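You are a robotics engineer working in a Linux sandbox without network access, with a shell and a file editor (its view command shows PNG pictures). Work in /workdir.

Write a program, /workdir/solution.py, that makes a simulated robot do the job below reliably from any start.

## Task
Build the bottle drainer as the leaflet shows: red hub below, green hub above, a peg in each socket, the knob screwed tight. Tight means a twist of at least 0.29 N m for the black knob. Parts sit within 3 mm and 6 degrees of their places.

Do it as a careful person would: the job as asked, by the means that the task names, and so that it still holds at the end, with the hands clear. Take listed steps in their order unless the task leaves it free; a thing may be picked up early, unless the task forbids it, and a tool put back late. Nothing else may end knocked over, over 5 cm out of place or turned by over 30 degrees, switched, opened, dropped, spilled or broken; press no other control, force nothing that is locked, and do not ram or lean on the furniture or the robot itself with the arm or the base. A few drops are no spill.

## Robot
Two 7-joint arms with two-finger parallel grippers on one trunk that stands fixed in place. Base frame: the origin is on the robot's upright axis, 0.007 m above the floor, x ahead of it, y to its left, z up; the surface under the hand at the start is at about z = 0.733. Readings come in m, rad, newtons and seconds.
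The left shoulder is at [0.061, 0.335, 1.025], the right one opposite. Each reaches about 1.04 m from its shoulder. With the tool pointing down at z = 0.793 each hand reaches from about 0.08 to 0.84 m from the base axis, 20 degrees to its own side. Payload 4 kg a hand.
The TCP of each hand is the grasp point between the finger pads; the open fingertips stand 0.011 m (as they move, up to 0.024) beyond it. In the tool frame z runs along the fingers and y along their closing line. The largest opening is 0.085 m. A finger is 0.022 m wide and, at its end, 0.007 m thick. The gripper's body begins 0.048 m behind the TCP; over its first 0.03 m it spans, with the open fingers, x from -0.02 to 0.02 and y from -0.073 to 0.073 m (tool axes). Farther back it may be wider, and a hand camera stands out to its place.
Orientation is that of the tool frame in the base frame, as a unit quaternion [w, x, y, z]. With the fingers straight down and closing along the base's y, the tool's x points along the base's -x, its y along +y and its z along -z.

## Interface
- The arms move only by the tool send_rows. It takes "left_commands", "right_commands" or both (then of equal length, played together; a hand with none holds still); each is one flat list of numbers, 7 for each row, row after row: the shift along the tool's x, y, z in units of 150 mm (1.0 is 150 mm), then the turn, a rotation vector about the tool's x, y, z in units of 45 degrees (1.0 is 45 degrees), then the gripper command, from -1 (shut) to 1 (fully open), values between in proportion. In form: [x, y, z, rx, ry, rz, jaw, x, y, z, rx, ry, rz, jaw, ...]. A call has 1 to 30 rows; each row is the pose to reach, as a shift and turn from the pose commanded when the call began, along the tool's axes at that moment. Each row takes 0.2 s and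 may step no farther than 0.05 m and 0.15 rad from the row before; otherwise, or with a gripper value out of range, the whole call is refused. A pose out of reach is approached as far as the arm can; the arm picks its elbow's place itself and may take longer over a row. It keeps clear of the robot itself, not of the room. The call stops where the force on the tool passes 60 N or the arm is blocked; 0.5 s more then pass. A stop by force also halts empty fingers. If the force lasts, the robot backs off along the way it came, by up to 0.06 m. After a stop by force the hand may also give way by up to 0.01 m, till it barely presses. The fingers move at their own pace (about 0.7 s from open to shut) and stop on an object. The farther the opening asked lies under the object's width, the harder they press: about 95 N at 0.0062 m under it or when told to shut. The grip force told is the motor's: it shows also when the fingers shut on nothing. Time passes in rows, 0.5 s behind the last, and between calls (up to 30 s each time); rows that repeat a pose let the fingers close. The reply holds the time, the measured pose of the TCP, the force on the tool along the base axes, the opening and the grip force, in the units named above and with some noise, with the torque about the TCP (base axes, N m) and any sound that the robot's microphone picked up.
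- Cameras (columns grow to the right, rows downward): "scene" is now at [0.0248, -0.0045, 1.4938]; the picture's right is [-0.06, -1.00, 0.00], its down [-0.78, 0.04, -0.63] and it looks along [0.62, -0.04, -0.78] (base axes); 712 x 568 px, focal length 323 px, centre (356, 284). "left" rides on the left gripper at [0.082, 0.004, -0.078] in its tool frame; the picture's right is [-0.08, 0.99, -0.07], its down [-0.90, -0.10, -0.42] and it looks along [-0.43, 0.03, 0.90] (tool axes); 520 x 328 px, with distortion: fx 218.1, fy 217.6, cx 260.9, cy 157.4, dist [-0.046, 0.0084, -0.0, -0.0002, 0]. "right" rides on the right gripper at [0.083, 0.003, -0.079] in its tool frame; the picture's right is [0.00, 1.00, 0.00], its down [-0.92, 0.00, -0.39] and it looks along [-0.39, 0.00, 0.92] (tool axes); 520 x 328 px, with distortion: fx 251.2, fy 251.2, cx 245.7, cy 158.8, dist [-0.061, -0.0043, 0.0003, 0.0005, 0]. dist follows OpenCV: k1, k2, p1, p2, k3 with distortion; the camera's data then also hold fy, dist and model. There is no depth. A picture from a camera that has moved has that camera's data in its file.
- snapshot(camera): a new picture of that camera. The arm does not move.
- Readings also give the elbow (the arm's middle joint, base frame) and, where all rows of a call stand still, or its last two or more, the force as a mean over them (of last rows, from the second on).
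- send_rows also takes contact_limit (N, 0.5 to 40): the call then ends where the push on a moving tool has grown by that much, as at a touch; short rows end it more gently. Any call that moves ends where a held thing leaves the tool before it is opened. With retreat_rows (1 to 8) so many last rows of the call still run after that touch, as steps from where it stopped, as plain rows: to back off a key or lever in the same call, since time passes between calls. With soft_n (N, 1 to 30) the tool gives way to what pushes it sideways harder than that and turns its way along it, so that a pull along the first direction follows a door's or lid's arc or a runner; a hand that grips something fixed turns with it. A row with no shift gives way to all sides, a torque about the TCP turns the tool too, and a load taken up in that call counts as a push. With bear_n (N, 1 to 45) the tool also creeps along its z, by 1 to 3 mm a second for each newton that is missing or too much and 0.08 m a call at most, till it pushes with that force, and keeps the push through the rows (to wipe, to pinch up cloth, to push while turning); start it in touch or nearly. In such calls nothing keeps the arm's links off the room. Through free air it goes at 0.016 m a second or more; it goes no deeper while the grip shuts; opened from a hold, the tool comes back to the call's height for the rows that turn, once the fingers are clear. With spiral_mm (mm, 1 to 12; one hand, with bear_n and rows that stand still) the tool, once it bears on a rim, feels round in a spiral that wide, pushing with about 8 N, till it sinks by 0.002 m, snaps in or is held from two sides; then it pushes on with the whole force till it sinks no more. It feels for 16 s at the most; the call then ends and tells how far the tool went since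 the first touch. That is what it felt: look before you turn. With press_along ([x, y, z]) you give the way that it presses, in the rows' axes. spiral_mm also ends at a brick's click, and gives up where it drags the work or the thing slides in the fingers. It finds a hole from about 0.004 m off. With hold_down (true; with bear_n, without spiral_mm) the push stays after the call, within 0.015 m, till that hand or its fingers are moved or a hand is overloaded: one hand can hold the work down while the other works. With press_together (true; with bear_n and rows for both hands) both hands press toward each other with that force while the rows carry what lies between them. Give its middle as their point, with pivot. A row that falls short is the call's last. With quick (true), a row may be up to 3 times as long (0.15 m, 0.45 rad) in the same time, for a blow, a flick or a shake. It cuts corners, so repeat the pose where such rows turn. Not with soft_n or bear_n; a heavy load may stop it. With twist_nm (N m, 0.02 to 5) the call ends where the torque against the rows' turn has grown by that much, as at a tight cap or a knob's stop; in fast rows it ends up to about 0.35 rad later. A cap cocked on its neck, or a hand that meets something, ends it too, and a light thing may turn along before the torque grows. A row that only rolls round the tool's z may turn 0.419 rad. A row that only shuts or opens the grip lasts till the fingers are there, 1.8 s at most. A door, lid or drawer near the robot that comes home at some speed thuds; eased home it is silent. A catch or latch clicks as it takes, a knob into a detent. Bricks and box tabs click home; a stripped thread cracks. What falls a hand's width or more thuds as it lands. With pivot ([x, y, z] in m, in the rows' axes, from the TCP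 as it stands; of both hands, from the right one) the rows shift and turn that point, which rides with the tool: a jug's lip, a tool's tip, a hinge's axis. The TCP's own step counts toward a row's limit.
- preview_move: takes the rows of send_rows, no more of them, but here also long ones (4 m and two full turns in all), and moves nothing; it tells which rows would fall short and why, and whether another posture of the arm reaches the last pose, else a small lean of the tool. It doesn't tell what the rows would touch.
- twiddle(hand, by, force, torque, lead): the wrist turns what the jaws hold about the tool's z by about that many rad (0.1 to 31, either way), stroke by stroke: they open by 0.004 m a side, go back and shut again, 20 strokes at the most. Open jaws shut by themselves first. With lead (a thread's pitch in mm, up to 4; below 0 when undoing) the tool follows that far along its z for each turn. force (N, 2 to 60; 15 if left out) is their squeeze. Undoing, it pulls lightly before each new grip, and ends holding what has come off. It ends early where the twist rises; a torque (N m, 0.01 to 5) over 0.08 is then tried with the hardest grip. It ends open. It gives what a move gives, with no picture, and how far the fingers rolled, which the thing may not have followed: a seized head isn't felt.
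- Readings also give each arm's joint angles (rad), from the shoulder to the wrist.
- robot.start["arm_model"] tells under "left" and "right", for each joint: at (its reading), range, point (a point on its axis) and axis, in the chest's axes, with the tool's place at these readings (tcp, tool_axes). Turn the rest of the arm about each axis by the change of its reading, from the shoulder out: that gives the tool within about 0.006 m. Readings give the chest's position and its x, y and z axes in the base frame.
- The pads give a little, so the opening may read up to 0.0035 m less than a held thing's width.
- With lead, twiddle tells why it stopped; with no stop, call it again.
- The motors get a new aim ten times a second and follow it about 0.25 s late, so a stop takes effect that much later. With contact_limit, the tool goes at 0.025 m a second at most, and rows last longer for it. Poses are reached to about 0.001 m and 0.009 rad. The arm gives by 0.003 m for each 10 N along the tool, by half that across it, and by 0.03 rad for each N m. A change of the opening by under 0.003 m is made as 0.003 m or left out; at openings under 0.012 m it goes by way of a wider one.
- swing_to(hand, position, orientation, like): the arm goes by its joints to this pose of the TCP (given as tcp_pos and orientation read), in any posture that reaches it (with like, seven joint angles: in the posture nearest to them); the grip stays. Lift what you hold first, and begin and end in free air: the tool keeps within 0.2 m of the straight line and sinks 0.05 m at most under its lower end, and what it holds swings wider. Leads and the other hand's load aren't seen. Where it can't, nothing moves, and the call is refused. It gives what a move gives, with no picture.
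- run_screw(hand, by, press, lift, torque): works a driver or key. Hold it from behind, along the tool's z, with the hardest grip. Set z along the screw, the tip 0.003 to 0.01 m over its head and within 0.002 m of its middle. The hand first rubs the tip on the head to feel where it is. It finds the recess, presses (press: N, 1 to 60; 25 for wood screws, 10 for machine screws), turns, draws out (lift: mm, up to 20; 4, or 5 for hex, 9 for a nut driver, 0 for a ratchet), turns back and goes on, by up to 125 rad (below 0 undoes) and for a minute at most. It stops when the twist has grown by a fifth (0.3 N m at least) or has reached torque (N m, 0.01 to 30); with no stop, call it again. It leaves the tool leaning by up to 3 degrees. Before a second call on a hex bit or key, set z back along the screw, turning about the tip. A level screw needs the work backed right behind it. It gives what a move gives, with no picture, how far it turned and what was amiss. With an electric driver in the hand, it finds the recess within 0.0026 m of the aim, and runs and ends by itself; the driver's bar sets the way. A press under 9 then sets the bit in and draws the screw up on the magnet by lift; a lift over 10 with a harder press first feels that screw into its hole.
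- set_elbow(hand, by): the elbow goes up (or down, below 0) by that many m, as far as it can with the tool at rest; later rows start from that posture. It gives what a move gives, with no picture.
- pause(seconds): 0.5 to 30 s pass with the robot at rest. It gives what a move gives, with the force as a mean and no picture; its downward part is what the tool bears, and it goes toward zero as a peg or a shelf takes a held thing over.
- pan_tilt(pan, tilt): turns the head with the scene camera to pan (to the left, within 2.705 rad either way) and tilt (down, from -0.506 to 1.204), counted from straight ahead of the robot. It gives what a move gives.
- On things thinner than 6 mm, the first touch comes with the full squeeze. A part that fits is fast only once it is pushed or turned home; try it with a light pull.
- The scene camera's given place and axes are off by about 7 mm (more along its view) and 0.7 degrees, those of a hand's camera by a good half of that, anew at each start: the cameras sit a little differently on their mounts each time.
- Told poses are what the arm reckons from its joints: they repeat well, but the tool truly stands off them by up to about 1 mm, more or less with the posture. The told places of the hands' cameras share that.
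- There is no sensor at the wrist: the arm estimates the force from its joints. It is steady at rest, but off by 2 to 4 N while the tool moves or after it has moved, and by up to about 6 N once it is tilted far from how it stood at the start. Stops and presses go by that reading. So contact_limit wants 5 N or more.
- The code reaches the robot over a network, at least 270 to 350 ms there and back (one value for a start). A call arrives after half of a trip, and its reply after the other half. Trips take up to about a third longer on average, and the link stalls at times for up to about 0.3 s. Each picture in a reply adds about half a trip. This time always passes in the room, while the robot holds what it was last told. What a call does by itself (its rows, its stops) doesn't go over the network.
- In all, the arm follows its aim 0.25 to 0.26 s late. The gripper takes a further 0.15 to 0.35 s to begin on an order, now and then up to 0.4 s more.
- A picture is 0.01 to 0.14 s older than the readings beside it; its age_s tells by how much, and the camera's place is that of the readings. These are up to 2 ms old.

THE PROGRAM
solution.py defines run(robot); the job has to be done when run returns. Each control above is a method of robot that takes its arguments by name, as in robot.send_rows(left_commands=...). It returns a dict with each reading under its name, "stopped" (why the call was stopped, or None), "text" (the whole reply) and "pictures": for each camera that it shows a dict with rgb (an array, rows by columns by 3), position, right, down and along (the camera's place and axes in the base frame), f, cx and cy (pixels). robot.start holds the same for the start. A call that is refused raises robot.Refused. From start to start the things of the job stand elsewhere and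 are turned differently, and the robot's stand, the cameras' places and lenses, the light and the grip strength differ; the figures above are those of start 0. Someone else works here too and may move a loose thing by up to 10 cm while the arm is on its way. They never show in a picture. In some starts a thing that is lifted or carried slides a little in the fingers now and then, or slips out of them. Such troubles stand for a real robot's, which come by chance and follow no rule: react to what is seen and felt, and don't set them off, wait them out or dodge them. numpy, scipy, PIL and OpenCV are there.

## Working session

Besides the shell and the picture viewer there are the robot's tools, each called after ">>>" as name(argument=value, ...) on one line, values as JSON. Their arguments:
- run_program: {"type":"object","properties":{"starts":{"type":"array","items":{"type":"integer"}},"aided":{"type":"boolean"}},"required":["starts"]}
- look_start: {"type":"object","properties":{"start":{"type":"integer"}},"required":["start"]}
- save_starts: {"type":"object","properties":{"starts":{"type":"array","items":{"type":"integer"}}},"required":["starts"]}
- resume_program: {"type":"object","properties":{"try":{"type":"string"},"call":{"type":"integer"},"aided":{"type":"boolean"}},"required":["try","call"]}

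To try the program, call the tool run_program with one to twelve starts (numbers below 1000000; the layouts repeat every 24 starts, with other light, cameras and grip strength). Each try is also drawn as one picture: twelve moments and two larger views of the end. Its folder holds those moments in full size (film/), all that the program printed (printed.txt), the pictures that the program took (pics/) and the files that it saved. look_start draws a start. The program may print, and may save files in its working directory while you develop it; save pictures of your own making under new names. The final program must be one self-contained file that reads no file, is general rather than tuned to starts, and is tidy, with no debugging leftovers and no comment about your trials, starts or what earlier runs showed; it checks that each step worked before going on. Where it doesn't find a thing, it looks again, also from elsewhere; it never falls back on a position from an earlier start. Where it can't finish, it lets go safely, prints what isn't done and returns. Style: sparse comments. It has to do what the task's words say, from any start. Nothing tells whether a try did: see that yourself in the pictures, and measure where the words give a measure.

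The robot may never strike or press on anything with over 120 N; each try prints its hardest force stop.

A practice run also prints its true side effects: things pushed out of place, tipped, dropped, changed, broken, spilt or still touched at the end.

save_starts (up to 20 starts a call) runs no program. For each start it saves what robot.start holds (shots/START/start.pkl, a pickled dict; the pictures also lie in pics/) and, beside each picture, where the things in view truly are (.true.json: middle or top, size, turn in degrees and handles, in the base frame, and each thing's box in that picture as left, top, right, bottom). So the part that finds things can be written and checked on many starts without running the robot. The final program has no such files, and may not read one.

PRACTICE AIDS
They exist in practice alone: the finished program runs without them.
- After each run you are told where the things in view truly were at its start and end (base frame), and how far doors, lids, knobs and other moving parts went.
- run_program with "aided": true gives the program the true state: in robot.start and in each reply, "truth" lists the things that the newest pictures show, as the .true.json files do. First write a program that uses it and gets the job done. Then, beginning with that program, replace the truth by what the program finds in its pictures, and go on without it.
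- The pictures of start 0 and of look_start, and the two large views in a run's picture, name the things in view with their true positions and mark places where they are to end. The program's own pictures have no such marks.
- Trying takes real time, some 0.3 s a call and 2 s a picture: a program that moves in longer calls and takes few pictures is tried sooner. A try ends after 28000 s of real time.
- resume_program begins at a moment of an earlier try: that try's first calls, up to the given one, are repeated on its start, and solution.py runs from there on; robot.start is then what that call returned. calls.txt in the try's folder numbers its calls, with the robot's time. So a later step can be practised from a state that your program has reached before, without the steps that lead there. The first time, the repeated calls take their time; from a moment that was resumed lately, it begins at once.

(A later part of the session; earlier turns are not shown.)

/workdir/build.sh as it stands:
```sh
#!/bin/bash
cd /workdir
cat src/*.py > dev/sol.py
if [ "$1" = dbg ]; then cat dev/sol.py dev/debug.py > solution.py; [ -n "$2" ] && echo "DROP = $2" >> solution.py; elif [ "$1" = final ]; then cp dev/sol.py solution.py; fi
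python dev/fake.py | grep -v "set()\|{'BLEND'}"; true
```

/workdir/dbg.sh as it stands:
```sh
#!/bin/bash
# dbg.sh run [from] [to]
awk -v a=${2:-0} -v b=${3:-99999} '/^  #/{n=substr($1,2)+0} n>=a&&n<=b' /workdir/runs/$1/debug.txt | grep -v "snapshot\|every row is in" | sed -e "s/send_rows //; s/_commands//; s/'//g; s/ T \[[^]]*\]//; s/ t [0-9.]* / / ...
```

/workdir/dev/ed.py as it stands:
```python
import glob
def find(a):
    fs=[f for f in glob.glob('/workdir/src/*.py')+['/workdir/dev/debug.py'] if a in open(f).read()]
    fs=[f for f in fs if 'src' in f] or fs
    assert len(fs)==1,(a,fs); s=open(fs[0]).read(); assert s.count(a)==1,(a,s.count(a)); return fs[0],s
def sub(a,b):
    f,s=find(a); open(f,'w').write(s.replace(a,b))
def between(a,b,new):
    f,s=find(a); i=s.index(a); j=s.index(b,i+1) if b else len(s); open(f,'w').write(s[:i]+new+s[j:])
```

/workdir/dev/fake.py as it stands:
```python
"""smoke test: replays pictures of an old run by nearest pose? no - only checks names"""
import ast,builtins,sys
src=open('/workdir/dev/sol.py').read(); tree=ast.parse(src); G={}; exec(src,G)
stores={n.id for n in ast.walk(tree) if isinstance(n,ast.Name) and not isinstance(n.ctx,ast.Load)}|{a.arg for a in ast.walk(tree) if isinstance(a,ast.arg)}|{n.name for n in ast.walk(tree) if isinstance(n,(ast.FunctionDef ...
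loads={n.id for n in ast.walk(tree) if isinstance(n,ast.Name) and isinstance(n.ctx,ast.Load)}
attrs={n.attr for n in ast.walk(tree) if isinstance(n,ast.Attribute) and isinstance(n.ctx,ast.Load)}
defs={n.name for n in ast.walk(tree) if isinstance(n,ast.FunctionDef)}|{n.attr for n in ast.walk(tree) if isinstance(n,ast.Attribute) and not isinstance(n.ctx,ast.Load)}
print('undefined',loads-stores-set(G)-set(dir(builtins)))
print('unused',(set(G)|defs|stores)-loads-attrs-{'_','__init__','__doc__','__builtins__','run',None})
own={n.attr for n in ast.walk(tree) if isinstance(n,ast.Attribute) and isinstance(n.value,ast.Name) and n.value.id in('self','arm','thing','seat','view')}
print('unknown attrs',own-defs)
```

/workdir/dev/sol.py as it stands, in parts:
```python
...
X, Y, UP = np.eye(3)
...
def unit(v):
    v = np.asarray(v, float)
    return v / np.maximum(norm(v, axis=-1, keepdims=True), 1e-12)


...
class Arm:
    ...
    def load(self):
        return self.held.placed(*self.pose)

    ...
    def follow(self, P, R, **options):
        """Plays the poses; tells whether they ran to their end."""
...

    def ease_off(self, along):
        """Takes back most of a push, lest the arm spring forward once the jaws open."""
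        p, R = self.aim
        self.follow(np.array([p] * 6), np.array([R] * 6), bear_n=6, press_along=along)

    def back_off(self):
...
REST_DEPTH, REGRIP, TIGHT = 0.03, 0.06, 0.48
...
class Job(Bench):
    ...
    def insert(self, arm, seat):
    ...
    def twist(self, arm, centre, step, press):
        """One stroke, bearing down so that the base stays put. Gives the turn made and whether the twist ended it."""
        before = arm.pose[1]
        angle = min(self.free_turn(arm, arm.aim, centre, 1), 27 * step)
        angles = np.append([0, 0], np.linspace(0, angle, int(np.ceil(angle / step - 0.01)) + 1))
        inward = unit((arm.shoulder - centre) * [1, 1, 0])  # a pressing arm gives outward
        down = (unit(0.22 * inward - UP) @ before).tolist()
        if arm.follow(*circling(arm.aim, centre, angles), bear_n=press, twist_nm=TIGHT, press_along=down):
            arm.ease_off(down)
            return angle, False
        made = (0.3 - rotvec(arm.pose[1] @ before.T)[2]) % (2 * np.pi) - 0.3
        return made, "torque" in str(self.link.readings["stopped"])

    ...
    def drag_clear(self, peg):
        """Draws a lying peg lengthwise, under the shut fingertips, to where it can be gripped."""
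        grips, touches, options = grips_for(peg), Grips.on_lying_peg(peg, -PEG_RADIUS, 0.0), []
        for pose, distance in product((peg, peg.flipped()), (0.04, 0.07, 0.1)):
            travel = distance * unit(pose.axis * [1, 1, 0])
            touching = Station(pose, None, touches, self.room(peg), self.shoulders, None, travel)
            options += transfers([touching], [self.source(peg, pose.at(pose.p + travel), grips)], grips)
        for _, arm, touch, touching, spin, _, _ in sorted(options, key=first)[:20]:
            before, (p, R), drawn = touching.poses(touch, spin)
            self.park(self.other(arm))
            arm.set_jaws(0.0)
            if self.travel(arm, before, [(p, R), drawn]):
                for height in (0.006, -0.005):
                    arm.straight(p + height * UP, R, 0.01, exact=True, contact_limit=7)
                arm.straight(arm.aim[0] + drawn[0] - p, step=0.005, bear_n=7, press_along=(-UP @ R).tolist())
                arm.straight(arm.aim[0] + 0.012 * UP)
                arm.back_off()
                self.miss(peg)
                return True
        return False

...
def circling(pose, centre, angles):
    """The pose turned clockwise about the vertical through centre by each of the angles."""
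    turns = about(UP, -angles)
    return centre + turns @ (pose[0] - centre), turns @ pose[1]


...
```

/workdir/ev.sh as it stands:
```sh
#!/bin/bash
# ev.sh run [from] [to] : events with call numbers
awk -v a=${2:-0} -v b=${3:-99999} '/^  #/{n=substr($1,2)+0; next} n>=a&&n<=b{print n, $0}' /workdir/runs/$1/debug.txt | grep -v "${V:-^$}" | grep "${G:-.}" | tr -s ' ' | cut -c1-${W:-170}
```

```bash
cd /workdir/dev; cat > s11.py <<'E'
import pickle,sys,numpy as np
for run in sys.argv[1:]:
    L=pickle.load(open(f'/workdir/runs/{run}/log.pkl','rb')); print(run)
    for i,(n,kw,r) in enumerate(L):
        if 'twist_nm' in kw:
            h='left' if 'left_commands' in kw else 'right'
            s=next(x for n,k,x in L[i:] if n=='snapshot'); T={x['name']:x for x in s['truth']}; b=T['drainer base']; k=T.get('black knob',b)
            print(i,kw['bear_n'],'STOP' if r['stopped'] else '','F',r[h+'_ft_force'],'Tz %.2f'%(r[h+'_wrist_torque'][2]-L[i-1][2][h+'_wrist_torque'][2]),b['centre'][:2],b['yaw'],'knob',k['centre'][2],k['yaw'])
E
python s11.py 027_start182 027_start164
```

```text
027_start182
409 12  F [6.5, 0.8, 12.7] Tz -0.10 [0.682, -0.075] -2.0 knob 0.954 -179.0
418 12  F [4.7, -1.8, 11.7] Tz 0.15 [0.682, -0.075] -2.0 knob 0.954 51.0
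427 12  F [6.4, -2.2, 11.5] Tz -0.05 [0.682, -0.075] -2.0 knob 0.953 -89.0
436 12  F [3.9, -0.3, 10.8] Tz -0.12 [0.682, -0.075] -2.0 knob 0.953 136.0
445 12  F [3.9, 1.8, 11.3] Tz -0.11 [0.682, -0.075] -2.0 knob 0.952 1.0
454 12  F [4.7, 0.8, 11.3] Tz -0.10 [0.682, -0.075] -2.0 knob 0.952 -133.0
463 12  F [4.3, 1.2, 12.0] Tz 0.08 [0.682, -0.075] -2.0 knob 0.952 92.0
472 12  F [7.0, -0.5, 13.2] Tz 0.07 [0.682, -0.075] -2.0 knob 0.951 -43.0
481 12  F [7.0, -0.4, 10.9] Tz -0.21 [0.682, -0.075] -2.0 knob 0.951 -177.0
490 12  F [4.5, -3.8, 13.8] Tz -0.23 [0.682, -0.075] -2.0 knob 0.95 48.0
499 12  F [4.3, -1.8, 12.3] Tz 0.00 [0.682, -0.075] -2.0 knob 0.95 -87.0
508 32  F [3.5, -2.2, 32.2] Tz 0.10 [0.679, -0.077] -1.0 knob 0.949 -180.0
517 32  F [1.1, -1.1, 32.3] Tz 0.22 [0.679, -0.077] -1.0 knob 0.949 87.0
526 32  F [0.7, -1.8, 33.9] Tz 0.11 [0.678, -0.077] -1.0 knob 0.949 -5.0
535 32  F [4.2, -2.2, 32.2] Tz -0.04 [0.677, -0.076] 1.0 knob 0.949 -98.0
544 32  F [3.5, -0.6, 31.6] Tz 0.10 [0.675, -0.075] 2.0 knob 0.948 170.0
553 32  F [4.5, -2.7, 31.3] Tz 0.03 [0.674, -0.075] 3.0 knob 0.948 78.0
562 32  F [0.9, -2.3, 31.2] Tz 0.12 [0.673, -0.075] 3.0 knob 0.948 -15.0
571 32  F [4.3, -1.0, 31.8] Tz 0.04 [0.672, -0.074] 4.0 knob 0.947 -108.0
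580 32 STOP F [-0.6, -2.4, 1.7] Tz -0.27 [0.672, -0.074] 5.0 knob 0.947 175.0
588 32 STOP F [-0.7, 0.3, 0.4] Tz -0.44 [0.671, -0.076] 5.0 knob 0.947 170.0
027_start164
376 12  F [2.0, 0.1, 10.9] Tz -0.13 [0.601, 0.036] -76.0 knob 0.966 -93.0
385 12  F [0.1, 0.6, 12.1] Tz 0.00 [0.6, 0.036] -76.0 knob 0.965 132.0
394 12  F [-0.2, 0.3, 13.0] Tz 0.09 [0.6, 0.036] -76.0 knob 0.965 -3.0
403 12  F [-1.4, -0.2, 13.2] Tz -0.09 [0.6, 0.036] -76.0 knob 0.964 -138.0
412 12  F [-1.4, 2.8, 13.9] Tz 0.02 [0.6, 0.036] -76.0 knob 0.964 88.0
421 12  F [-0.4, 2.0, 11.9] Tz 0.09 [0.6, 0.036] -76.0 knob 0.963 -47.0
430 12  F [-1.4, 2.8, 13.0] Tz 0.08 [0.6, 0.036] -76.0 knob 0.963 178.0
439 12  F [-1.3, 1.0, 12.0] Tz 0.09 [0.6, 0.036] -76.0 knob 0.962 43.0
448 12  F [-1.7, 0.1, 12.2] Tz 0.23 [0.6, 0.036] -76.0 knob 0.962 -92.0
457 12  F [-1.2, 0.3, 12.7] Tz 0.14 [0.6, 0.036] -76.0 knob 0.962 133.0
466 12  F [1.6, 0.9, 11.5] Tz 0.07 [0.6, 0.036] -76.0 knob 0.961 -2.0
475 12  F [-0.3, 1.9, 11.8] Tz -0.13 [0.6, 0.037] -76.0 knob 0.961 -136.0
484 32  F [0.4, 2.2, 33.0] Tz 0.15 [0.6, 0.037] -76.0 knob 0.96 131.0
493 32  F [4.5, -2.7, 32.6] Tz -0.05 [0.6, 0.037] -76.0 knob 0.96 61.0
502 32  F [1.8, -1.1, 34.0] Tz 0.14 [0.598, 0.037] -75.0 knob 0.96 -31.0
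511 32  F [4.4, -4.1, 35.0] Tz -0.17 [0.597, 0.038] -74.0 knob 0.959 -124.0
520 32  F [2.1, -0.3, 33.0] Tz 0.07 [0.597, 0.038] -74.0 knob 0.959 144.0
529 32  F [4.1, -2.8, 32.6] Tz 0.13 [0.595, 0.038] -74.0 knob 0.959 52.0
538 32  F [2.9, -2.8, 33.1] Tz -0.06 [0.593, 0.039] -74.0 knob 0.959 -41.0
547 32  F [3.6, -3.3, 34.6] Tz -0.05 [0.592, 0.039] -73.0 knob 0.958 -133.0
556 32 STOP F [-0.4, 0.5, 0.9] Tz -0.23 [0.591, 0.04] -72.0 knob 0.958 -163.0
564 32 STOP F [0.2, -0.6, 0.3] Tz -0.21 [0.591, 0.041] -71.0 knob 0.958 -164.0
```

```bash
cd /workdir; python - <<'E'
import sys; sys.path.insert(0,'dev')
from ed import *
sub('''        inward = unit((arm.shoulder - centre) * [1, 1, 0])  # a pressing arm gives outward
        down = (unit(0.22 * inward - UP) @ before).tolist()
        if arm.follow(*circling(arm.aim, centre, angles), bear_n=press, twist_nm=TIGHT, press_along=down):
''','''        down = unit(0.22 * unit((arm.shoulder - centre) * [1, 1, 0]) - UP)  # a pressing arm gives outward
        if arm.follow(*circling(arm.aim, centre, angles), twist_nm=TIGHT, **arm.bearing(press, down)):
''')
sub('''    def ease_off(self, along):
        """Takes back most of a push, lest the arm spring forward once the jaws open."""
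        p, R = self.aim
        self.follow(np.array([p] * 6), np.array([R] * 6), bear_n=6, press_along=along)
''','''    def bearing(self, force, direction):
        """The options that make the next move push along a direction."""
        return {"bear_n": force, "press_along": (direction @ self.aim[1]).tolist()}

    def ease_off(self, direction):
        """Takes back most of a push, so that the arm doesn't spring forward once the jaws open."""
        p, R = self.aim
        self.follow(np.array([p] * 7), np.array([R] * 7), **self.bearing(6, direction))
''')
sub('''step=0.005, bear_n=7, press_along=(-UP @ R).tolist())''','''step=0.005, **arm.bearing(7, -UP))''')
E
grep -n "bearing" src/*.py; ./build.sh dbg
```

```text
src/60_arms.py:48:        bearing = 1.1 * np.sign(self.shoulder[1])
src/60_arms.py:49:        roll = bearing + np.pi - np.clip(sum(self.wrist), -1.8, 1.8)
src/60_arms.py:50:        return self.shoulder + 0.49 * heading(bearing) + 0.06 * UP, attitude(np.zeros(3), roll)
src/60_arms.py:115:    def bearing(self, force, direction):
src/60_arms.py:122:        self.follow(np.array([p] * 7), np.array([R] * 7), **self.bearing(6, direction))
src/80_job.py:264:        """One stroke, bearing down so that the base stays put. Gives the turn made and whether the twist ended it."""
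src/80_job.py:269:        if arm.follow(*circling(arm.aim, centre, angles), twist_nm=TIGHT, **arm.bearing(press, down)):
src/80_job.py:356:                arm.straight(arm.aim[0] + drawn[0] - p, step=0.005, **arm.bearing(7, -UP))
```

>>> run_program(starts=[166,167,168,188,206,207], aided=true)

```text
start 166: the program ran to its end; ended at 961 s after 474 calls; force stops 0; side effects: none; picture: runs/028_start166/film.png
truly, at the start (base frame, m): drainer base middle [0.602, -0.064, 0.847], turned 85.0 degrees; white peg middle [0.668, 0.19, 0.814], turned 5.0 degrees; white peg middle [0.715, 0.183, 0.814], turned 119.0 degrees; white peg middle [0.762, 0.176, 0.814], turned -146.0 degrees; white peg middle [0.661, 0.144, 0.814], turned 119.0 degrees; white peg middle [0.708, 0.138, 0.814], turned 168.0 degrees; white peg middle [0.755, 0.131, 0.814], turned 114.0 degrees; red hub middle [0.595, -0.437, 0.787], turned 180.0 degrees; white peg middle [0.614, -0.295, 0.814], turned -144.0 degrees; white peg middle [0.66, -0.281, 0.814], turned -101.0 degrees; white peg middle [0.705, -0.266, 0.814], turned -121.0 degrees; white peg middle [0.628, -0.339, 0.814], turned 107.0 degrees; white peg middle [0.674, -0.324, 0.814], turned 172.0 degrees; white peg middle [0.719, -0.31, 0.814], turned -170.0 degrees; green hub middle [0.542, 0.254, 0.787], turned 114.0 degrees; black knob middle [0.504, -0.263, 0.763], turned -73.0 degrees
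truly, at the end (base frame, m): drainer base middle [0.602, -0.064, 0.847], turned 86.0 degrees; white peg middle [0.661, -0.032, 0.835], turned 44.0 degrees; white peg middle [0.604, 0.003, 0.835], turned 161.0 degrees; white peg middle [0.64, -0.007, 0.916], turned -139.0 degrees; white peg middle [0.66, -0.099, 0.835], turned 106.0 degrees; white peg middle [0.543, -0.096, 0.835], turned 145.0 degrees; white peg middle [0.565, -0.119, 0.916], turned 118.0 degrees; red hub middle [0.602, -0.064, 0.816], turned -151.0 degrees; white peg middle [0.545, -0.029, 0.835], turned -112.0 degrees; white peg middle [0.535, -0.059, 0.916], turned -19.0 degrees; white peg middle [0.632, -0.124, 0.916], turned -106.0 degrees; white peg middle [0.6, -0.131, 0.835], turned 104.0 degrees; white peg middle [0.669, -0.068, 0.916], turned 134.0 degrees; white peg middle [0.573, -0.003, 0.916], turned -146.0 degrees; green hub middle [0.602, -0.063, 0.897], turned 26.0 degrees; black knob middle [0.602, -0.064, 0.954], turned -109.0 degrees
truly, parts that move: green mailer right inner wall turns from 90 (shut) to 0 (open) degrees: 0 at the start, 0 to 0 on the way, 0 at the end; green mailer front wall turns from 90 (shut) to 0 (open) degrees: 0 at the start, 0 to 0 on the way, 0 at the end
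The drainer is built and the knob is tight.

calls 475 real 1007 cpu 76

start 167: the program ran to its end; ended at 894 s after 463 calls; force stops 0; side effects: none; picture: runs/028_start167/film.png
truly, at the start (base frame, m): drainer base middle [0.501, -0.02, 0.835], turned 71.0 degrees; white peg middle [0.692, 0.223, 0.802], turned -4.0 degrees; white peg middle [0.734, 0.2, 0.802], turned -42.0 degrees; white peg middle [0.775, 0.177, 0.802], turned -141.0 degrees; white peg middle [0.67, 0.184, 0.802], turned 41.0 degrees; white peg middle [0.711, 0.161, 0.802], turned 109.0 degrees; white peg middle [0.753, 0.137, 0.802], turned -88.0 degrees; red hub middle [0.425, -0.265, 0.775], turned 137.0 degrees; white peg middle [0.592, -0.238, 0.802], turned -57.0 degrees; white peg middle [0.638, -0.228, 0.802], turned -49.0 degrees; white peg middle [0.684, -0.218, 0.802], turned -74.0 degrees; white peg middle [0.601, -0.283, 0.802], turned 78.0 degrees; white peg middle [0.648, -0.273, 0.802], turned -81.0 degrees; white peg middle [0.694, -0.263, 0.802], turned -176.0 degrees; green hub middle [0.534, 0.191, 0.775], turned -122.0 degrees; black knob middle [0.696, -0.354, 0.751], turned 117.0 degrees
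truly, at the end (base frame, m): drainer base middle [0.502, -0.018, 0.835], turned 73.0 degrees; white peg middle [0.568, -0.005, 0.822], turned 26.0 degrees; white peg middle [0.524, 0.045, 0.822], turned -16.0 degrees; white peg middle [0.488, 0.047, 0.903], turned -176.0 degrees; white peg middle [0.437, -0.031, 0.822], turned -53.0 degrees; white peg middle [0.458, 0.032, 0.822], turned 18.0 degrees; white peg middle [0.566, -0.039, 0.903], turned -82.0 degrees; red hub middle [0.502, -0.018, 0.803], turned -49.0 degrees; white peg middle [0.546, -0.069, 0.822], turned -64.0 degrees; white peg middle [0.552, 0.026, 0.903], turned -22.0 degrees; white peg middle [0.439, 0.002, 0.903], turned -3.0 degrees; white peg middle [0.481, -0.082, 0.822], turned 135.0 degrees; white peg middle [0.516, -0.084, 0.903], turned -63.0 degrees; white peg middle [0.453, -0.063, 0.903], turned -74.0 degrees; green hub middle [0.502, -0.018, 0.884], turned -108.0 degrees; black knob middle [0.502, -0.018, 0.94], turned 125.0 degrees
truly, parts that move: green mailer right front ear turns from 90 (shut) to 0 (open) degrees: -0 at the start, -0 to -0 on the way, -0 at the end; green mailer front wall turns from 90 (shut) to 0 (open) degrees: 0 at the start, 0 to 0 on the way, 0 at the end; green mailer right inner wall turns from 90 (shut) to 0 (open) degrees: 0 at the start, 0 to 0 on the way, 0 at the end
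The drainer is built and the knob is tight.

calls 464 real 958 cpu 75

start 168: the program ran to its end; ended at 1014 s after 496 calls; force stops 0; side effects: none; picture: runs/028_start168/film.png
truly, at the start (base frame, m): drainer base middle [0.585, -0.01, 0.84], turned -24.0 degrees; white peg middle [0.623, 0.249, 0.805], turned -14.0 degrees; white peg middle [0.667, 0.224, 0.805], turned -27.0 degrees; white peg middle [0.711, 0.198, 0.805], turned -54.0 degrees; white peg middle [0.599, 0.207, 0.805], turned -73.0 degrees; white peg middle [0.643, 0.181, 0.805], turned 96.0 degrees; white peg middle [0.687, 0.156, 0.805], turned 144.0 degrees; red hub middle [0.512, 0.261, 0.776], turned 116.0 degrees; white peg middle [0.656, -0.185, 0.805], turned 107.0 degrees; white peg middle [0.699, -0.213, 0.805], turned 166.0 degrees; white peg middle [0.741, -0.24, 0.805], turned 108.0 degrees; white peg middle [0.63, -0.226, 0.805], turned 69.0 degrees; white peg middle [0.672, -0.254, 0.805], turned -112.0 degrees; white peg middle [0.715, -0.281, 0.805], turned -170.0 degrees; green hub middle [0.413, -0.284, 0.776], turned -129.0 degrees; black knob middle [0.68, -0.413, 0.75], turned 158.0 degrees
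truly, at the end (base frame, m): drainer base middle [0.585, -0.01, 0.84], turned -24.0 degrees; white peg middle [0.579, 0.061, 0.827], turned -21.0 degrees; white peg middle [0.656, -0.003, 0.913], turned -37.0 degrees; white peg middle [0.615, 0.055, 0.913], turned -44.0 degrees; white peg middle [0.644, 0.032, 0.827], turned -81.0 degrees; white peg middle [0.527, -0.051, 0.827], turned 78.0 degrees; white peg middle [0.514, -0.017, 0.913], turned 87.0 degrees; red hub middle [0.586, -0.01, 0.807], turned -145.0 degrees; white peg middle [0.592, -0.081, 0.827], turned 138.0 degrees; white peg middle [0.543, 0.048, 0.913], turned -153.0 degrees; white peg middle [0.627, -0.069, 0.913], turned 83.0 degrees; white peg middle [0.521, 0.02, 0.827], turned 98.0 degrees; white peg middle [0.555, -0.075, 0.913], turned -99.0 degrees; white peg middle [0.651, -0.04, 0.827], turned 171.0 degrees; green hub middle [0.585, -0.01, 0.893], turned -24.0 degrees; black knob middle [0.585, -0.01, 0.953], turned -129.0 degrees
The drainer is built and the knob is tight.

calls 497 real 1111 cpu 69

start 188: the program ran to its end; ended at 1131 s after 577 calls; force stops 0; side effects: none; picture: runs/028_start188/film.png
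truly, at the start (base frame, m): drainer base middle [0.599, 0.036, 0.851], turned -76.0 degrees; white peg middle [0.637, 0.241, 0.817], turned 47.0 degrees; white peg middle [0.685, 0.242, 0.817], turned 155.0 degrees; white peg middle [0.733, 0.242, 0.817], turned 151.0 degrees; white peg middle [0.637, 0.195, 0.817], turned 63.0 degrees; white peg middle [0.685, 0.196, 0.817], turned 89.0 degrees; white peg middle [0.734, 0.196, 0.817], turned 23.0 degrees; red hub middle [0.444, 0.286, 0.79], turned 119.0 degrees; white peg middle [0.624, -0.145, 0.817], turned 86.0 degrees; white peg middle [0.672, -0.14, 0.817], turned 94.0 degrees; white peg middle [0.72, -0.134, 0.817], turned 169.0 degrees; white peg middle [0.629, -0.191, 0.817], turned 171.0 degrees; white peg middle [0.677, -0.186, 0.817], turned -44.0 degrees; white peg middle [0.725, -0.18, 0.817], turned -126.0 degrees; green hub middle [0.447, -0.159, 0.79], turned 142.0 degrees; black knob middle [0.444, -0.027, 0.765], turned -52.0 degrees
truly, at the end (base frame, m): drainer base middle [0.598, 0.036, 0.851], turned -75.0 degrees; white peg middle [0.551, -0.013, 0.838], turned 30.0 degrees; white peg middle [0.664, 0.053, 0.92], turned 179.0 degrees; white peg middle [0.551, 0.085, 0.92], turned 119.0 degrees; white peg middle [0.581, 0.102, 0.838], turned 90.0 degrees; white peg middle [0.58, -0.03, 0.92], turned 90.0 degrees; white peg middle [0.616, 0.102, 0.92], turned 32.0 degrees; red hub middle [0.599, 0.036, 0.819], turned 45.0 degrees; white peg middle [0.665, 0.018, 0.838], turned -152.0 degrees; white peg middle [0.617, -0.03, 0.838], turned 62.0 degrees; white peg middle [0.532, 0.019, 0.92], turned -100.0 degrees; white peg middle [0.647, 0.084, 0.838], turned -150.0 degrees; white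 peg middle [0.533, 0.053, 0.838], turned 28.0 degrees; white peg middle [0.646, -0.013, 0.92], turned -144.0 degrees; green hub middle [0.598, 0.036, 0.901], turned -135.0 degrees; black knob middle [0.598, 0.036, 0.958], turned -175.0 degrees
The drainer is built and the knob is tight.
MEASURED d [-0.2 -0.1 -0.1] r [ 0.   0.  -0.1] | peg err [-0
calls 578 real 1205 cpu 65

start 206: the program ran to its end; ended at 1043 s after 539 calls; force stops 0; side effects: none; picture: runs/028_start206/film.png
truly, at the start (base frame, m): drainer base middle [0.682, -0.075, 0.843], turned -2.0 degrees; white peg middle [0.608, 0.191, 0.811], turned -115.0 degrees; white peg middle [0.654, 0.192, 0.811], turned 134.0 degrees; white peg middle [0.701, 0.192, 0.811], turned -37.0 degrees; white peg middle [0.608, 0.146, 0.811], turned -103.0 degrees; white peg middle [0.655, 0.147, 0.811], turned 117.0 degrees; white peg middle [0.701, 0.147, 0.811], turned -65.0 degrees; red hub middle [0.487, 0.083, 0.785], turned -118.0 degrees; white peg middle [0.655, -0.227, 0.811], turned 65.0 degrees; white peg middle [0.695, -0.25, 0.811], turned -38.0 degrees; white peg middle [0.736, -0.273, 0.811], turned 142.0 degrees; white peg middle [0.633, -0.266, 0.811], turned 113.0 degrees; white peg middle [0.673, -0.289, 0.811], turned 75.0 degrees; white peg middle [0.714, -0.312, 0.811], turned -155.0 degrees; green hub middle [0.538, -0.336, 0.785], turned 77.0 degrees; black knob middle [0.617, -0.388, 0.761], turned 172.0 degrees
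truly, at the end (base frame, m): drainer base middle [0.682, -0.076, 0.843], turned 0.0 degrees; white peg middle [0.716, -0.02, 0.831], turned -105.0 degrees; white peg middle [0.741, -0.045, 0.91], turned 145.0 degrees; white peg middle [0.625, -0.108, 0.91], turned -87.0 degrees; white peg middle [0.749, -0.077, 0.831], turned -138.0 degrees; white peg middle [0.739, -0.111, 0.91], turned 85.0 degrees; white peg middle [0.684, -0.011, 0.91], turned -49.0 degrees; red hub middle [0.683, -0.077, 0.812], turned -120.0 degrees; white peg middle [0.715, -0.134, 0.831], turned 77.0 degrees; white peg middle [0.65, -0.133, 0.831], turned -78.0 degrees; white peg middle [0.627, -0.042, 0.91], turned -166.0 degrees; white peg middle [0.617, -0.076, 0.831], turned 137.0 degrees; white peg middle [0.65, -0.019, 0.831], turned 102.0 degrees; white peg middle [0.681, -0.142, 0.91], turned -134.0 degrees; green hub middle [0.683, -0.076, 0.892], turned 119.0 degrees; black knob middle [0.682, -0.076, 0.947], turned 121.0 degrees
truly, parts that move: green mailer front wall turns from 90 (shut) to 0 (open) degrees: 0 at the start, 0 to 0 on the way, 0 at the end; green mailer right front ear turns from 90 (shut) to 0 (open) degrees: -0 at the start, -0 to -0 on the way, -0 at the end
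The drainer is built and the knob is tight.

calls 540 real 1214 cpu 71

start 207: the program ran to its end; ended at 726 s after 424 calls; force stops 0; side effects: none; picture: runs/028_start207/film.png
truly, at the start (base frame, m): drainer base middle [0.625, 0.043, 0.845], turned -111.0 degrees; white peg middle [0.576, 0.303, 0.81], turned 115.0 degrees; white peg middle [0.626, 0.303, 0.81], turned 165.0 degrees; white peg middle [0.676, 0.302, 0.81], turned -177.0 degrees; white peg middle [0.575, 0.255, 0.81], turned 132.0 degrees; white peg middle [0.625, 0.254, 0.81], turned 53.0 degrees; white peg middle [0.675, 0.254, 0.81], turned -34.0 degrees; red hub middle [0.419, 0.095, 0.782], turned 160.0 degrees; white peg middle [0.619, -0.176, 0.81], turned -1.0 degrees; white peg middle [0.643, -0.219, 0.81], turned -104.0 degrees; white peg middle [0.667, -0.263, 0.81], turned 98.0 degrees; white peg middle [0.577, -0.199, 0.81], turned 109.0 degrees; white peg middle [0.601, -0.243, 0.81], turned -137.0 degrees; white peg middle [0.625, -0.287, 0.81], turned -117.0 degrees; green hub middle [0.43, -0.328, 0.782], turned -127.0 degrees; black knob middle [0.61, -0.365, 0.757], turned 66.0 degrees
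truly, at the end (base frame, m): drainer base middle [0.625, 0.043, 0.845], turned -111.0 degrees; white peg middle [0.695, 0.055, 0.832], turned 174.0 degrees; white peg middle [0.581, 0.098, 0.832], turned 177.0 degrees; white peg middle [0.555, 0.033, 0.832], turned 125.0 degrees; white peg middle [0.67, -0.011, 0.832], turned 87.0 degrees; white peg middle [0.651, 0.11, 0.832], turned 5.0 degrees; white peg middle [0.69, 0.016, 0.917], turned -62.0 degrees; red hub middle [0.625, 0.044, 0.812], turned 129.0 degrees; white peg middle [0.616, 0.114, 0.917], turned 82.0 degrees; white peg middle [0.569, 0.0, 0.917], turned -79.0 degrees; white peg middle [0.56, 0.07, 0.918], turned 133.0 degrees; white peg middle [0.681, 0.086, 0.917], turned 119.0 degrees; white peg middle [0.634, -0.027, 0.917], turned -119.0 degrees; white peg middle [0.6, -0.022, 0.832], turned -47.0 degrees; green hub middle [0.625, 0.043, 0.897], turned 7.0 degrees; black knob middle [0.61, -0.365, 0.757], turned 66.0 degrees
truly, parts that move: green mailer right front ear turns from 90 (shut) to 0 (open) degrees: -0 at the start, -0 to -0 on the way, -0 at the end
Giving up: the knob isn't where it should be.
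Not in place: knob.
MOVED red hub [0.419, 0.095, 0.782] [0.446, 0.187, 0.782] 16 | SNAG the red hub isn't where it should be | MEASURED d [-0.7 -0.7  0.1] r [ 0.2 -0.2  0. ] | peg err [-0 | SNAG the knob isn't where it should be | SNAG the knob isn't where it should be | SNAG the knob isn't where it should be | SNAG the knob isn't where it should be | SNAG the knob isn't where it should be
calls 425 real 650 cpu 52
```

```bash
cd /workdir; G="knob" W=150 ./ev.sh 028_start207 0 430 | head -30; n=$(G="GRASP knob" ./ev.sh 028_start207 | head -1 | cut -d' ' -f1); W=200 ./dbg.sh 028_start207 $n $((n+7)); G="knob" W=150 ./ev.sh 024_start143 300 400 | head -12
```

```text
34 SEARCH knob 0.69 knob err [-0.2 -0.7 -2.7] tilt 0.0/0 dyaw 0.3
34 SURVEY knob err [ 0.1 -0.6 -2.4] tilt 0.0/0 dyaw 1.5
366 GRASP knob right
367 TRACK knob False ag 0.43 vis 1.00 d [0. 0. 0.] r [0. 0. 0.] | knob err [ 0.1 -0.6 -2.4] tilt 0.0/0 dyaw 1.5
367 SNAG the knob isn't where it should be
370 SEARCH knob 0.83 knob err [-0.8 -0. -1.8] tilt 0.0/0 dyaw 1.5
370 FIND knob 1 0.83 knob err [-0.8 -0. -1.8] tilt 0.0/0 dyaw 1.5
376 SEARCH knob 0.75 knob err [ 0. -0.2 -1.1] tilt 0.0/0 dyaw 2.3
376 FIND knob 3 0.75 knob err [ 0. -0.2 -1.1] tilt 0.0/0 dyaw 2.3
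376 LOCATED None False knob err [ 0. -0.2 -1.1] tilt 0.0/0 dyaw 2.3
379 GRASP knob right
380 TRACK knob False ag 0.38 vis 1.00 d [0. 0. 0.] r [0. 0. 0.] | knob err [ 0. -0.2 -1.1] tilt 0.0/0 dyaw 2.3
380 SNAG the knob isn't where it should be
383 SEARCH knob 0.81 knob err [-0.7 -0. -1.8] tilt 0.0/0 dyaw -3.7
383 FIND knob 1 0.81 knob err [-0.7 -0. -1.8] tilt 0.0/0 dyaw -3.7
389 SEARCH knob 0.77 knob err [-0. -0.2 -1.3] tilt 0.0/0 dyaw -0.1
389 FIND knob 3 0.77 knob err [-0. -0.2 -1.3] tilt 0.0/0 dyaw -0.1
389 LOCATED None False knob err [-0. -0.2 -1.3] tilt 0.0/0 dyaw -0.1
392 GRASP knob right
393 TRACK knob False ag 0.50 vis 1.00 d [ 0.3 -0.4 0. ] r [ 0. 0. -0.1] | knob err [ 0.3 -0.6 -1.3] tilt 0.0/0 dyaw -0.3
393 SNAG the knob isn't where it should be
396 SEARCH knob 0.83 knob err [-0.8 -0.1 -1.8] tilt 0.0/0 dyaw 0.6
396 FIND knob 1 0.83 knob err [-0.8 -0.1 -1.8] tilt 0.0/0 dyaw 0.6
402 SEARCH knob 0.74 knob err [ 0.2 0. -1.6] tilt 0.0/0 dyaw -0.2
402 FIND knob 3 0.74 knob err [ 0.2 0. -1.6] tilt 0.0/0 dyaw -0.2
402 LOCATED None False knob err [ 0.2 0. -1.6] tilt 0.0/0 dyaw -0.2
405 GRASP knob right
406 TRACK knob False ag 0.42 vis 1.00 d [0. 0. 0.] r [0. 0. 0.] | knob err [ 0.2 0. -1.6] tilt 0.0/0 dyaw -0.2
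406 SNAG the knob isn't where it should be
409 SEARCH knob 0.00 None
  #366 {right: 25} p [0.6089,-0.3391,0.8345] F [-0.6,0.2,-1.7] w 0.0656 0.1 
GRASP knob right
TRACK knob False ag 0.43 vis 1.00 d [0. 0. 0.] r [0. 0. 0.] | knob err [ 0.1 -0.6 -2.4] tilt 0.0/0 dyaw 1.5
SNAG the knob isnt where it should be
  #369 {right: 18} p [0.2812,-0.7666,1.086] F [0.7,-0.3,-1.2] w 0.0656 0.0 
SEARCH knob 0.83 knob err [-0.8 -0.  -1.8] tilt 0.0/0 dyaw 1.5
FIND knob 1 0.83 knob err [-0.8 -0.  -1.8] tilt 0.0/0 dyaw 1.5
  #372 {right: 12} p [0.5622,-0.4218,0.929] F [-1.8,-1.3,-1.2] w 0.0656 0.1 
334 GRASP knob right
335 TRACK knob False ag 0.55 vis 1.00 d [-0.8 -0.1 0. ] r [-0. -0. -0.] | knob err [ 0.8 -0.5 -1.8] tilt 0.0/0 dyaw 4.8
335 SNAG the knob isn't where it should be
338 SEARCH knob 0.76 knob err [ 1. -0.4 -1.7] tilt 0.0/0 dyaw -3.6
338 FIND knob 1 0.76 knob err [ 1. -0.4 -1.7] tilt 0.0/0 dyaw -3.6
344 SEARCH knob 0.78 knob err [ 0.7 0.2 -1.8] tilt 0.0/0 dyaw -0.3
344 FIND knob 3 0.78 knob err [ 0.7 0.2 -1.8] tilt 0.0/0 dyaw -0.3
344 LOCATED None False knob err [ 0.7 0.2 -1.8] tilt 0.0/0 dyaw -0.3
347 GRASP knob right
348 TRACK knob True ag 0.68 vis 1.00 d [-0.7 -0.4 0. ] r [-0. 0. -0.1] | knob err [ 0. -0.1 -1.8] tilt 0.0/0 dyaw -0.4
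351 TRACK knob True ag 0.62 vis 2.00 d [-0.1 0. 0.1] r [-0. 0. -0.1] | knob err [-0. -0.1 -1.7] tilt 0.0/0 dyaw -0.5
354 HOLD phi 0 ag 0.28 vis 1.00 d [0. 0. 0.] r [0. 0. 0.] | knob err [ 0.7 -0.6 -2.2] tilt 0.1/0 dyaw -0.5
```

```bash
cd /workdir && wc -l src/*.py && cat src/70_bench.py
```

```text
   152 src/10_geometry.py
   247 src/20_parts.py
   277 src/30_vision.py
   265 src/40_search.py
   291 src/50_planning.py
   140 src/60_arms.py
   265 src/70_bench.py
   456 src/80_job.py
  2093 total
# ---------------------------------------------------------------- keeping track of the table

class Bench:
    """The robot, what it knows of the things before it, and how it moves and looks among them."""

    def __init__(self, robot):
        self.link = Link(robot)
        self.arms = [Arm(self.link, hand) for hand in HANDS]
        self.shoulders = {arm: arm.shoulder for arm in self.arms}
        self.rng = np.random.default_rng(0)
        self.table, self.base = 0.74, None
        self.things, self.lost, self.places = [], [], []
        self.clutter = [Box([0.8, 0, self.table], [0.55, 1.0, 0.15])]

    def other(self, arm):
        return self.arms[arm is self.arms[0]]

    def family(self, thing):
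        return [thing] + [part for child in self.things if child.seat and child.seat.host is thing
                          for part in self.family(child)]

    def vacant(self, shape):
        taken = {thing.seat for thing in self.things}
        return [seat for thing in self.things for seat in thing.seats if seat.takes is shape and seat not in taken]

    def solids(self, *excluded):
        things = self.things + [arm.load for arm in self.arms if arm.held not in (None, *excluded)]
        return [solid for thing in things if thing not in excluded for solid in thing.solids]

    def keep_out(self, thing):
        """The space that a thing may take up if someone has moved it."""
        tops = np.array([part.top for part in self.family(thing)]) - thing.p
        return Cylinder(thing.p, thing.p + max(*tops[:, 2], 0.02) * UP, 0.11 + norm(tops[:, :2], axis=1).max())

    def room(self, *excluded, mover=None):
        groups = [thing.bulk for thing in self.things if thing not in excluded]
        groups += [[self.keep_out(thing)] for thing in self.lost]
        if mover:
            other = self.other(mover)
            groups.append(arm_solids(self.link.readings, other.hand) + (other.load.bulk if other.held else []))
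        return Room(self.table, groups, self.clutter)

    def shift(self, thing, found):
        """Gives the thing a new pose and takes along all that sits on it."""
        for part in reversed(self.family(thing)):
            part.take_pose(part.seen_from(thing.p, thing.R).placed(found.p, found.R))

    def miss(self, thing):
        """Notes that a thing has to be looked for; gives the snag to raise."""
        thing.seat, thing.fitted = None, False
        self.lost.append(thing)
        return Snag(f"the {thing.name} isn't where it should be")

    def route(self, arm, goal):
        return Route(self.room(mover=arm), arm.spheres, arm.shoulder, arm.wrist, arm.aim, goal, self.rng)

    def travel(self, arm, goal, onward=()):
        """Goes to the goal if there is a clear way to it and the arm can go on from there."""
        route = self.route(arm, goal)
        P, R = route.poses(0.04, 0.14)
        return route.clear and arm.can_follow([*zip(P, R)], onward) and arm.follow(P, R)

    def park(self, arm):
        for _ in range(4):
            if norm(arm.pose[0] - arm.home[0]) < 0.02 or self.travel(arm, arm.home):
                break
            route = self.route(arm, arm.home)
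            if route.clear:
                arm.follow(*route.poses(0.03, 0.1))
            else:
                arm.back_off()
        if min(arm.reading("joint angles")[[1, 5]]) < 0:
            arm.swing(*arm.home)

    def park_both(self):
        for arm in self.arms:
            self.park(arm)

    def look_at(self, point, distance, unlike=(), through=(), arm=None, along=-UP):
        """A picture from the given hand, or else from the empty hand that suits best."""
        viewers = [arm] if arm else [viewer for viewer in self.arms if not viewer.held]
        solids = self.solids(*through) + (arm_solids(self.link.readings, self.other(arm).hand) if arm else [])
        for farther in (1, 1.2, 1.45):
            options = [viewpoints(viewer, self.room(mover=arm), solids, point, farther * distance, along, unlike)
                       for viewer in viewers]
            for _, viewer, pose in sorted(sum(options, []), key=first):
                if not arm:
                    self.park(self.other(viewer))
                if self.travel(viewer, pose):
                    return self.link.look(viewer.hand)
        raise Snag("no hand gets to a place to look from")

    def find_base(self):
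        self.park_both()
        pan, tilt = self.link.robot.start["head pan, tilt"]
        for turn in (0, 0.35, -0.35):
            if abs(self.link.readings["head pan, tilt"][0] - pan - turn) > 0.1:
                self.link.move("pan_tilt", pan=pan + turn, tilt=tilt)
            scene = self.link.look("scene")
            for p, _ in spots(scene, "red", self.table + 0.02, 0.09, 0.135, [], 3):
                guess = Thing("base", BASE, p - 0.02 * UP, np.eye(3), 0.97)
                base = settle(guess, [scene], [], 0.02, 0, STANDING * [1, 1, 10, 1, 1, 1])
                if agreement(base, [scene], [])[0] > 0.45:
                    return scene, base
        raise Snag("the base isn't to be seen")

    def measure_base(self):
        """Finds the base and calibrates all cameras on it. Gives it with the pictures, the scene camera's first."""
        start = self.link.robot.start
        for name, camera in self.link.cameras.items():
            camera.fix = np.zeros(6)
            if name in HANDS:
                seat_camera(View(camera, start["pictures"][name], start))
        scene, early = self.find_base()
        self.things, self.lost, views = [early, find_leaflet(early, [scene], early.solids)], [early], []
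        for arm in self.arms:
            own, beside = [], early.p + [0, 0.09 * np.sign(arm.shoulder[1]), 0.06]
            for point, distance in [(beside, 0.35)] * 3 + [(early.p + 0.13 * UP, 0.26)]:
                own.append(self.look_at(point, distance, own, [early], arm))
            views += own
            self.park(arm)
        scene, rough = self.find_base()
        if norm(scene.project(rough.point(TRAY_RIM * UP)) - scene.project(early.point(TRAY_RIM * UP))) > 1.2:
            raise Snag("the base was moved while the robot looked at it")

        guesses = [Thing("base", BASE, [*rough.p[:2], self.table + rise], np.eye(3), scale)
                   for rise in np.linspace(-0.018, 0.018, 7) for scale in (0.92, 0.97, 1.02)]
        base = best_shift(guesses, views, [], disc(0.045, 0.004), 3)[1]
        calibrate(views, [base], (6, 5, 4, 3))
        base = post_yaw(base, views, [])
        sights = [unit(thing.point(TRAY_RIM * UP) - scene.eye) for thing in (rough, base)]
        scene.camera.fix[3:] += turn_onto(*sights) @ scene.R
        calibrate([scene, *views], [base], (3, 2, 1.5))
        if min(agreement(base, [view], [])[0] for view in views) < LIKELY:
            raise Snag("the pictures of the base don't agree")
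        return base, [scene, *views]

    def survey(self):
        base, views = self.measure_base()
        leaflet = find_leaflet(base, views[:1], base.solids)
        self.things, self.lost, found, missing = [base, leaflet], [], {base: base}, []
        for name, shape in [("block", BLOCK), ("block", BLOCK), ("red hub", RED_HUB), ("green hub", GREEN_HUB),
                            ("knob", KNOB)]:
            parts = with_pegs(Thing(name, shape, base.p, np.eye(3), base.scale))
            score, whole = search(group(parts), views, base.p[2], self.solids())
            if score > LIKELY:
                self.things += parts
                self.shift(parts[0], whole)
                found[parts[0]] = whole
            else:
                self.lost.append(parts[0])
                missing += parts
        calibrate(views, list(found.values()), (3, 2, 1.5, 1.5))
        for thing, whole in found.items():
            self.shift(thing, whole)
            for part in self.family(thing):
                part.scale = base.scale
        leaflet.take_pose(refine(leaflet, views, self.solids(leaflet), STANDING, reaches=(5, 3, 2)))
        self.base, self.table, self.places = base, base.p[2], [thing.p for thing in found]
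        self.clutter = clutter(views[0], self.table, [solid for thing in self.things for solid in thing.bulk])
        self.things += missing

    def rating(self, thing, views):
        """Agreement and visible share of a thing with all that sits on it."""
        parts = self.family(thing)
        return agreement(group(parts), views, self.solids(*parts))

    def track(self, thing, views):
        """Fits all that a thing stands with to new pictures; false if they show that it is gone."""
        parts = self.family(thing.root)
        whole, solids = group(parts), self.solids(*parts)
        if agreement(whole, views, solids)[1] < 0.15:
            return True
        fit = refine(whole, views, solids, SETTLED, pivot=whole.middle)
        if agreement(fit, views, solids)[0] < SURE:
            fit = better(fit, settle(whole, views, solids, 0.02, rad(20)), views, solids, 0.1)
        if agreement(fit, views, solids)[0] < (0.42 if whole.fallen else 0.5):
            return False
        self.shift(parts[0], fit)
        for hub in parts[1:]:
            if hub.shape in BORES and self.rating(hub, views)[1] > 0.25:
                self.take_up_play(hub, views)
        return whole.fallen or self.rating(parts[0], views)[0] > LIKELY

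    def verify(self, thing, views):
        if not self.track(thing, views):
            raise self.miss(thing.root)

    def take_up_play(self, hub, views):
        parts = self.family(hub)
        whole, solids, sigma = group(parts), self.solids(*parts), [0.0002, 0.0002, 0, 0, 0, 0.02]
        turned = best_pose(whole, views, solids, STILL, np.outer(spread(0.1, 0.012), UP), whole.p, 1.5)
        fits = [refine(guess, views, solids, sigma) for guess in (whole, turned)]
        self.shift(hub, better(*fits, views, solids, 0.05))

    def glance(self):
        """Checks in the scene camera whether someone has moved a thing."""
        scene = self.link.look("scene")
        for thing in self.things:
            if thing.seat or thing.shape in (LEAFLET, PEG) or thing.fallen:
                continue
            parts = self.family(thing)
            whole, solids = group(parts), self.solids(*parts)
            score, seen = agreement(refine(whole, [scene], solids, SETTLED), [scene], solids)
            if score < 0.45 and seen > 0.6:
                new_score, found = search(whole, [scene], self.table, solids)
                if new_score > max(LIKELY, score + 0.2) and norm(found.p - thing.p) > 0.015:
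                    raise self.miss(thing)

    def find(self, thing, views):
        """The pose of a missing thing that the pictures confirm best: in a seat, standing or fallen."""
        parts = self.family(thing)
        whole, solids = group(parts), self.solids(*parts)
        seated = [in_seat(seat.holding(thing), seat, views, solids) for seat in self.vacant(thing.shape)]
        found = [(0.0, None)]
        if thing.shape is not PEG:
            found += [surest(seated, views, solids), search(whole, views, self.table, solids)]
        if max(found, key=first)[0] < SURE and whole.shape in OPENINGS and len(views) > 1:
            traces, floors = Traces(thing, views, self.table, solids), self.base.point(np.outer([0, TRAY_FLOOR], UP))
            fallen = [fit_freely(guess, views, solids, floors[:, 2]) for guess in [thing, *traces.guesses(self.rng)]]
            found += [(traces.score(fit) + 0.1, fit) for fit in seated]
            found += [(traces.score(fit) - 0.1 * ramp(norm(fit.p - thing.p), 0.3, 0.8), fit) for fit in fallen]
        return max(found, key=first)

    def locate(self, thing):
        """Looks for a thing from ever more places, beginning where it was last."""
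        parts, last = self.family(thing), thing.at(thing.p)
        self.park_both()
        scene, views = self.link.look("scene"), []
        places = [thing.p] * 3 + [self.base.p] * 3
        places += [np.array([x, y, self.table]) for x in (0.72, 0.45) for y in (0, -0.3, 0.3) for _ in range(2)]
        for place in places:
            score, found = self.find(thing, [*views[:3], scene])
            if score > 0.5:
                self.shift(thing, found)
                with suppress(Snag):
                    for count in range(2):
                        views.insert(0, self.look_at(found.middle, 0.29, views[:count], parts))
                    score, found = self.find(thing, [*views[:2], scene])
                    if score > LIKELY:
                        return self.recover(thing, found)
                self.shift(thing, last)
            with suppress(Snag):
                views.insert(0, self.look_at(place, 0.4, views[:2], parts))
        raise Snag(f"the {thing.name} isn't to be found")

    def recover(self, thing, found):
        self.shift(thing, found)
        self.lost.remove(thing)
        thing.seat = next((seat for seat in self.vacant(thing.shape) if seat.contains(thing)), None)
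        thing.fitted = thing.shape is not KNOB and self.is_home(thing)

    def is_home(self, thing):
        return thing.seat is not None and thing.root is self.base and thing.seat.height(thing) < 0.003


def with_pegs(thing):
    """The thing, and the pegs that a block comes with."""
    parts = [thing]
    for seat in thing.seats if thing.shape is BLOCK else []:
        parts.append(seat.holding(Thing("peg", PEG, thing.p, thing.R, thing.scale)))
        parts[-1].seat = seat
    return parts
```

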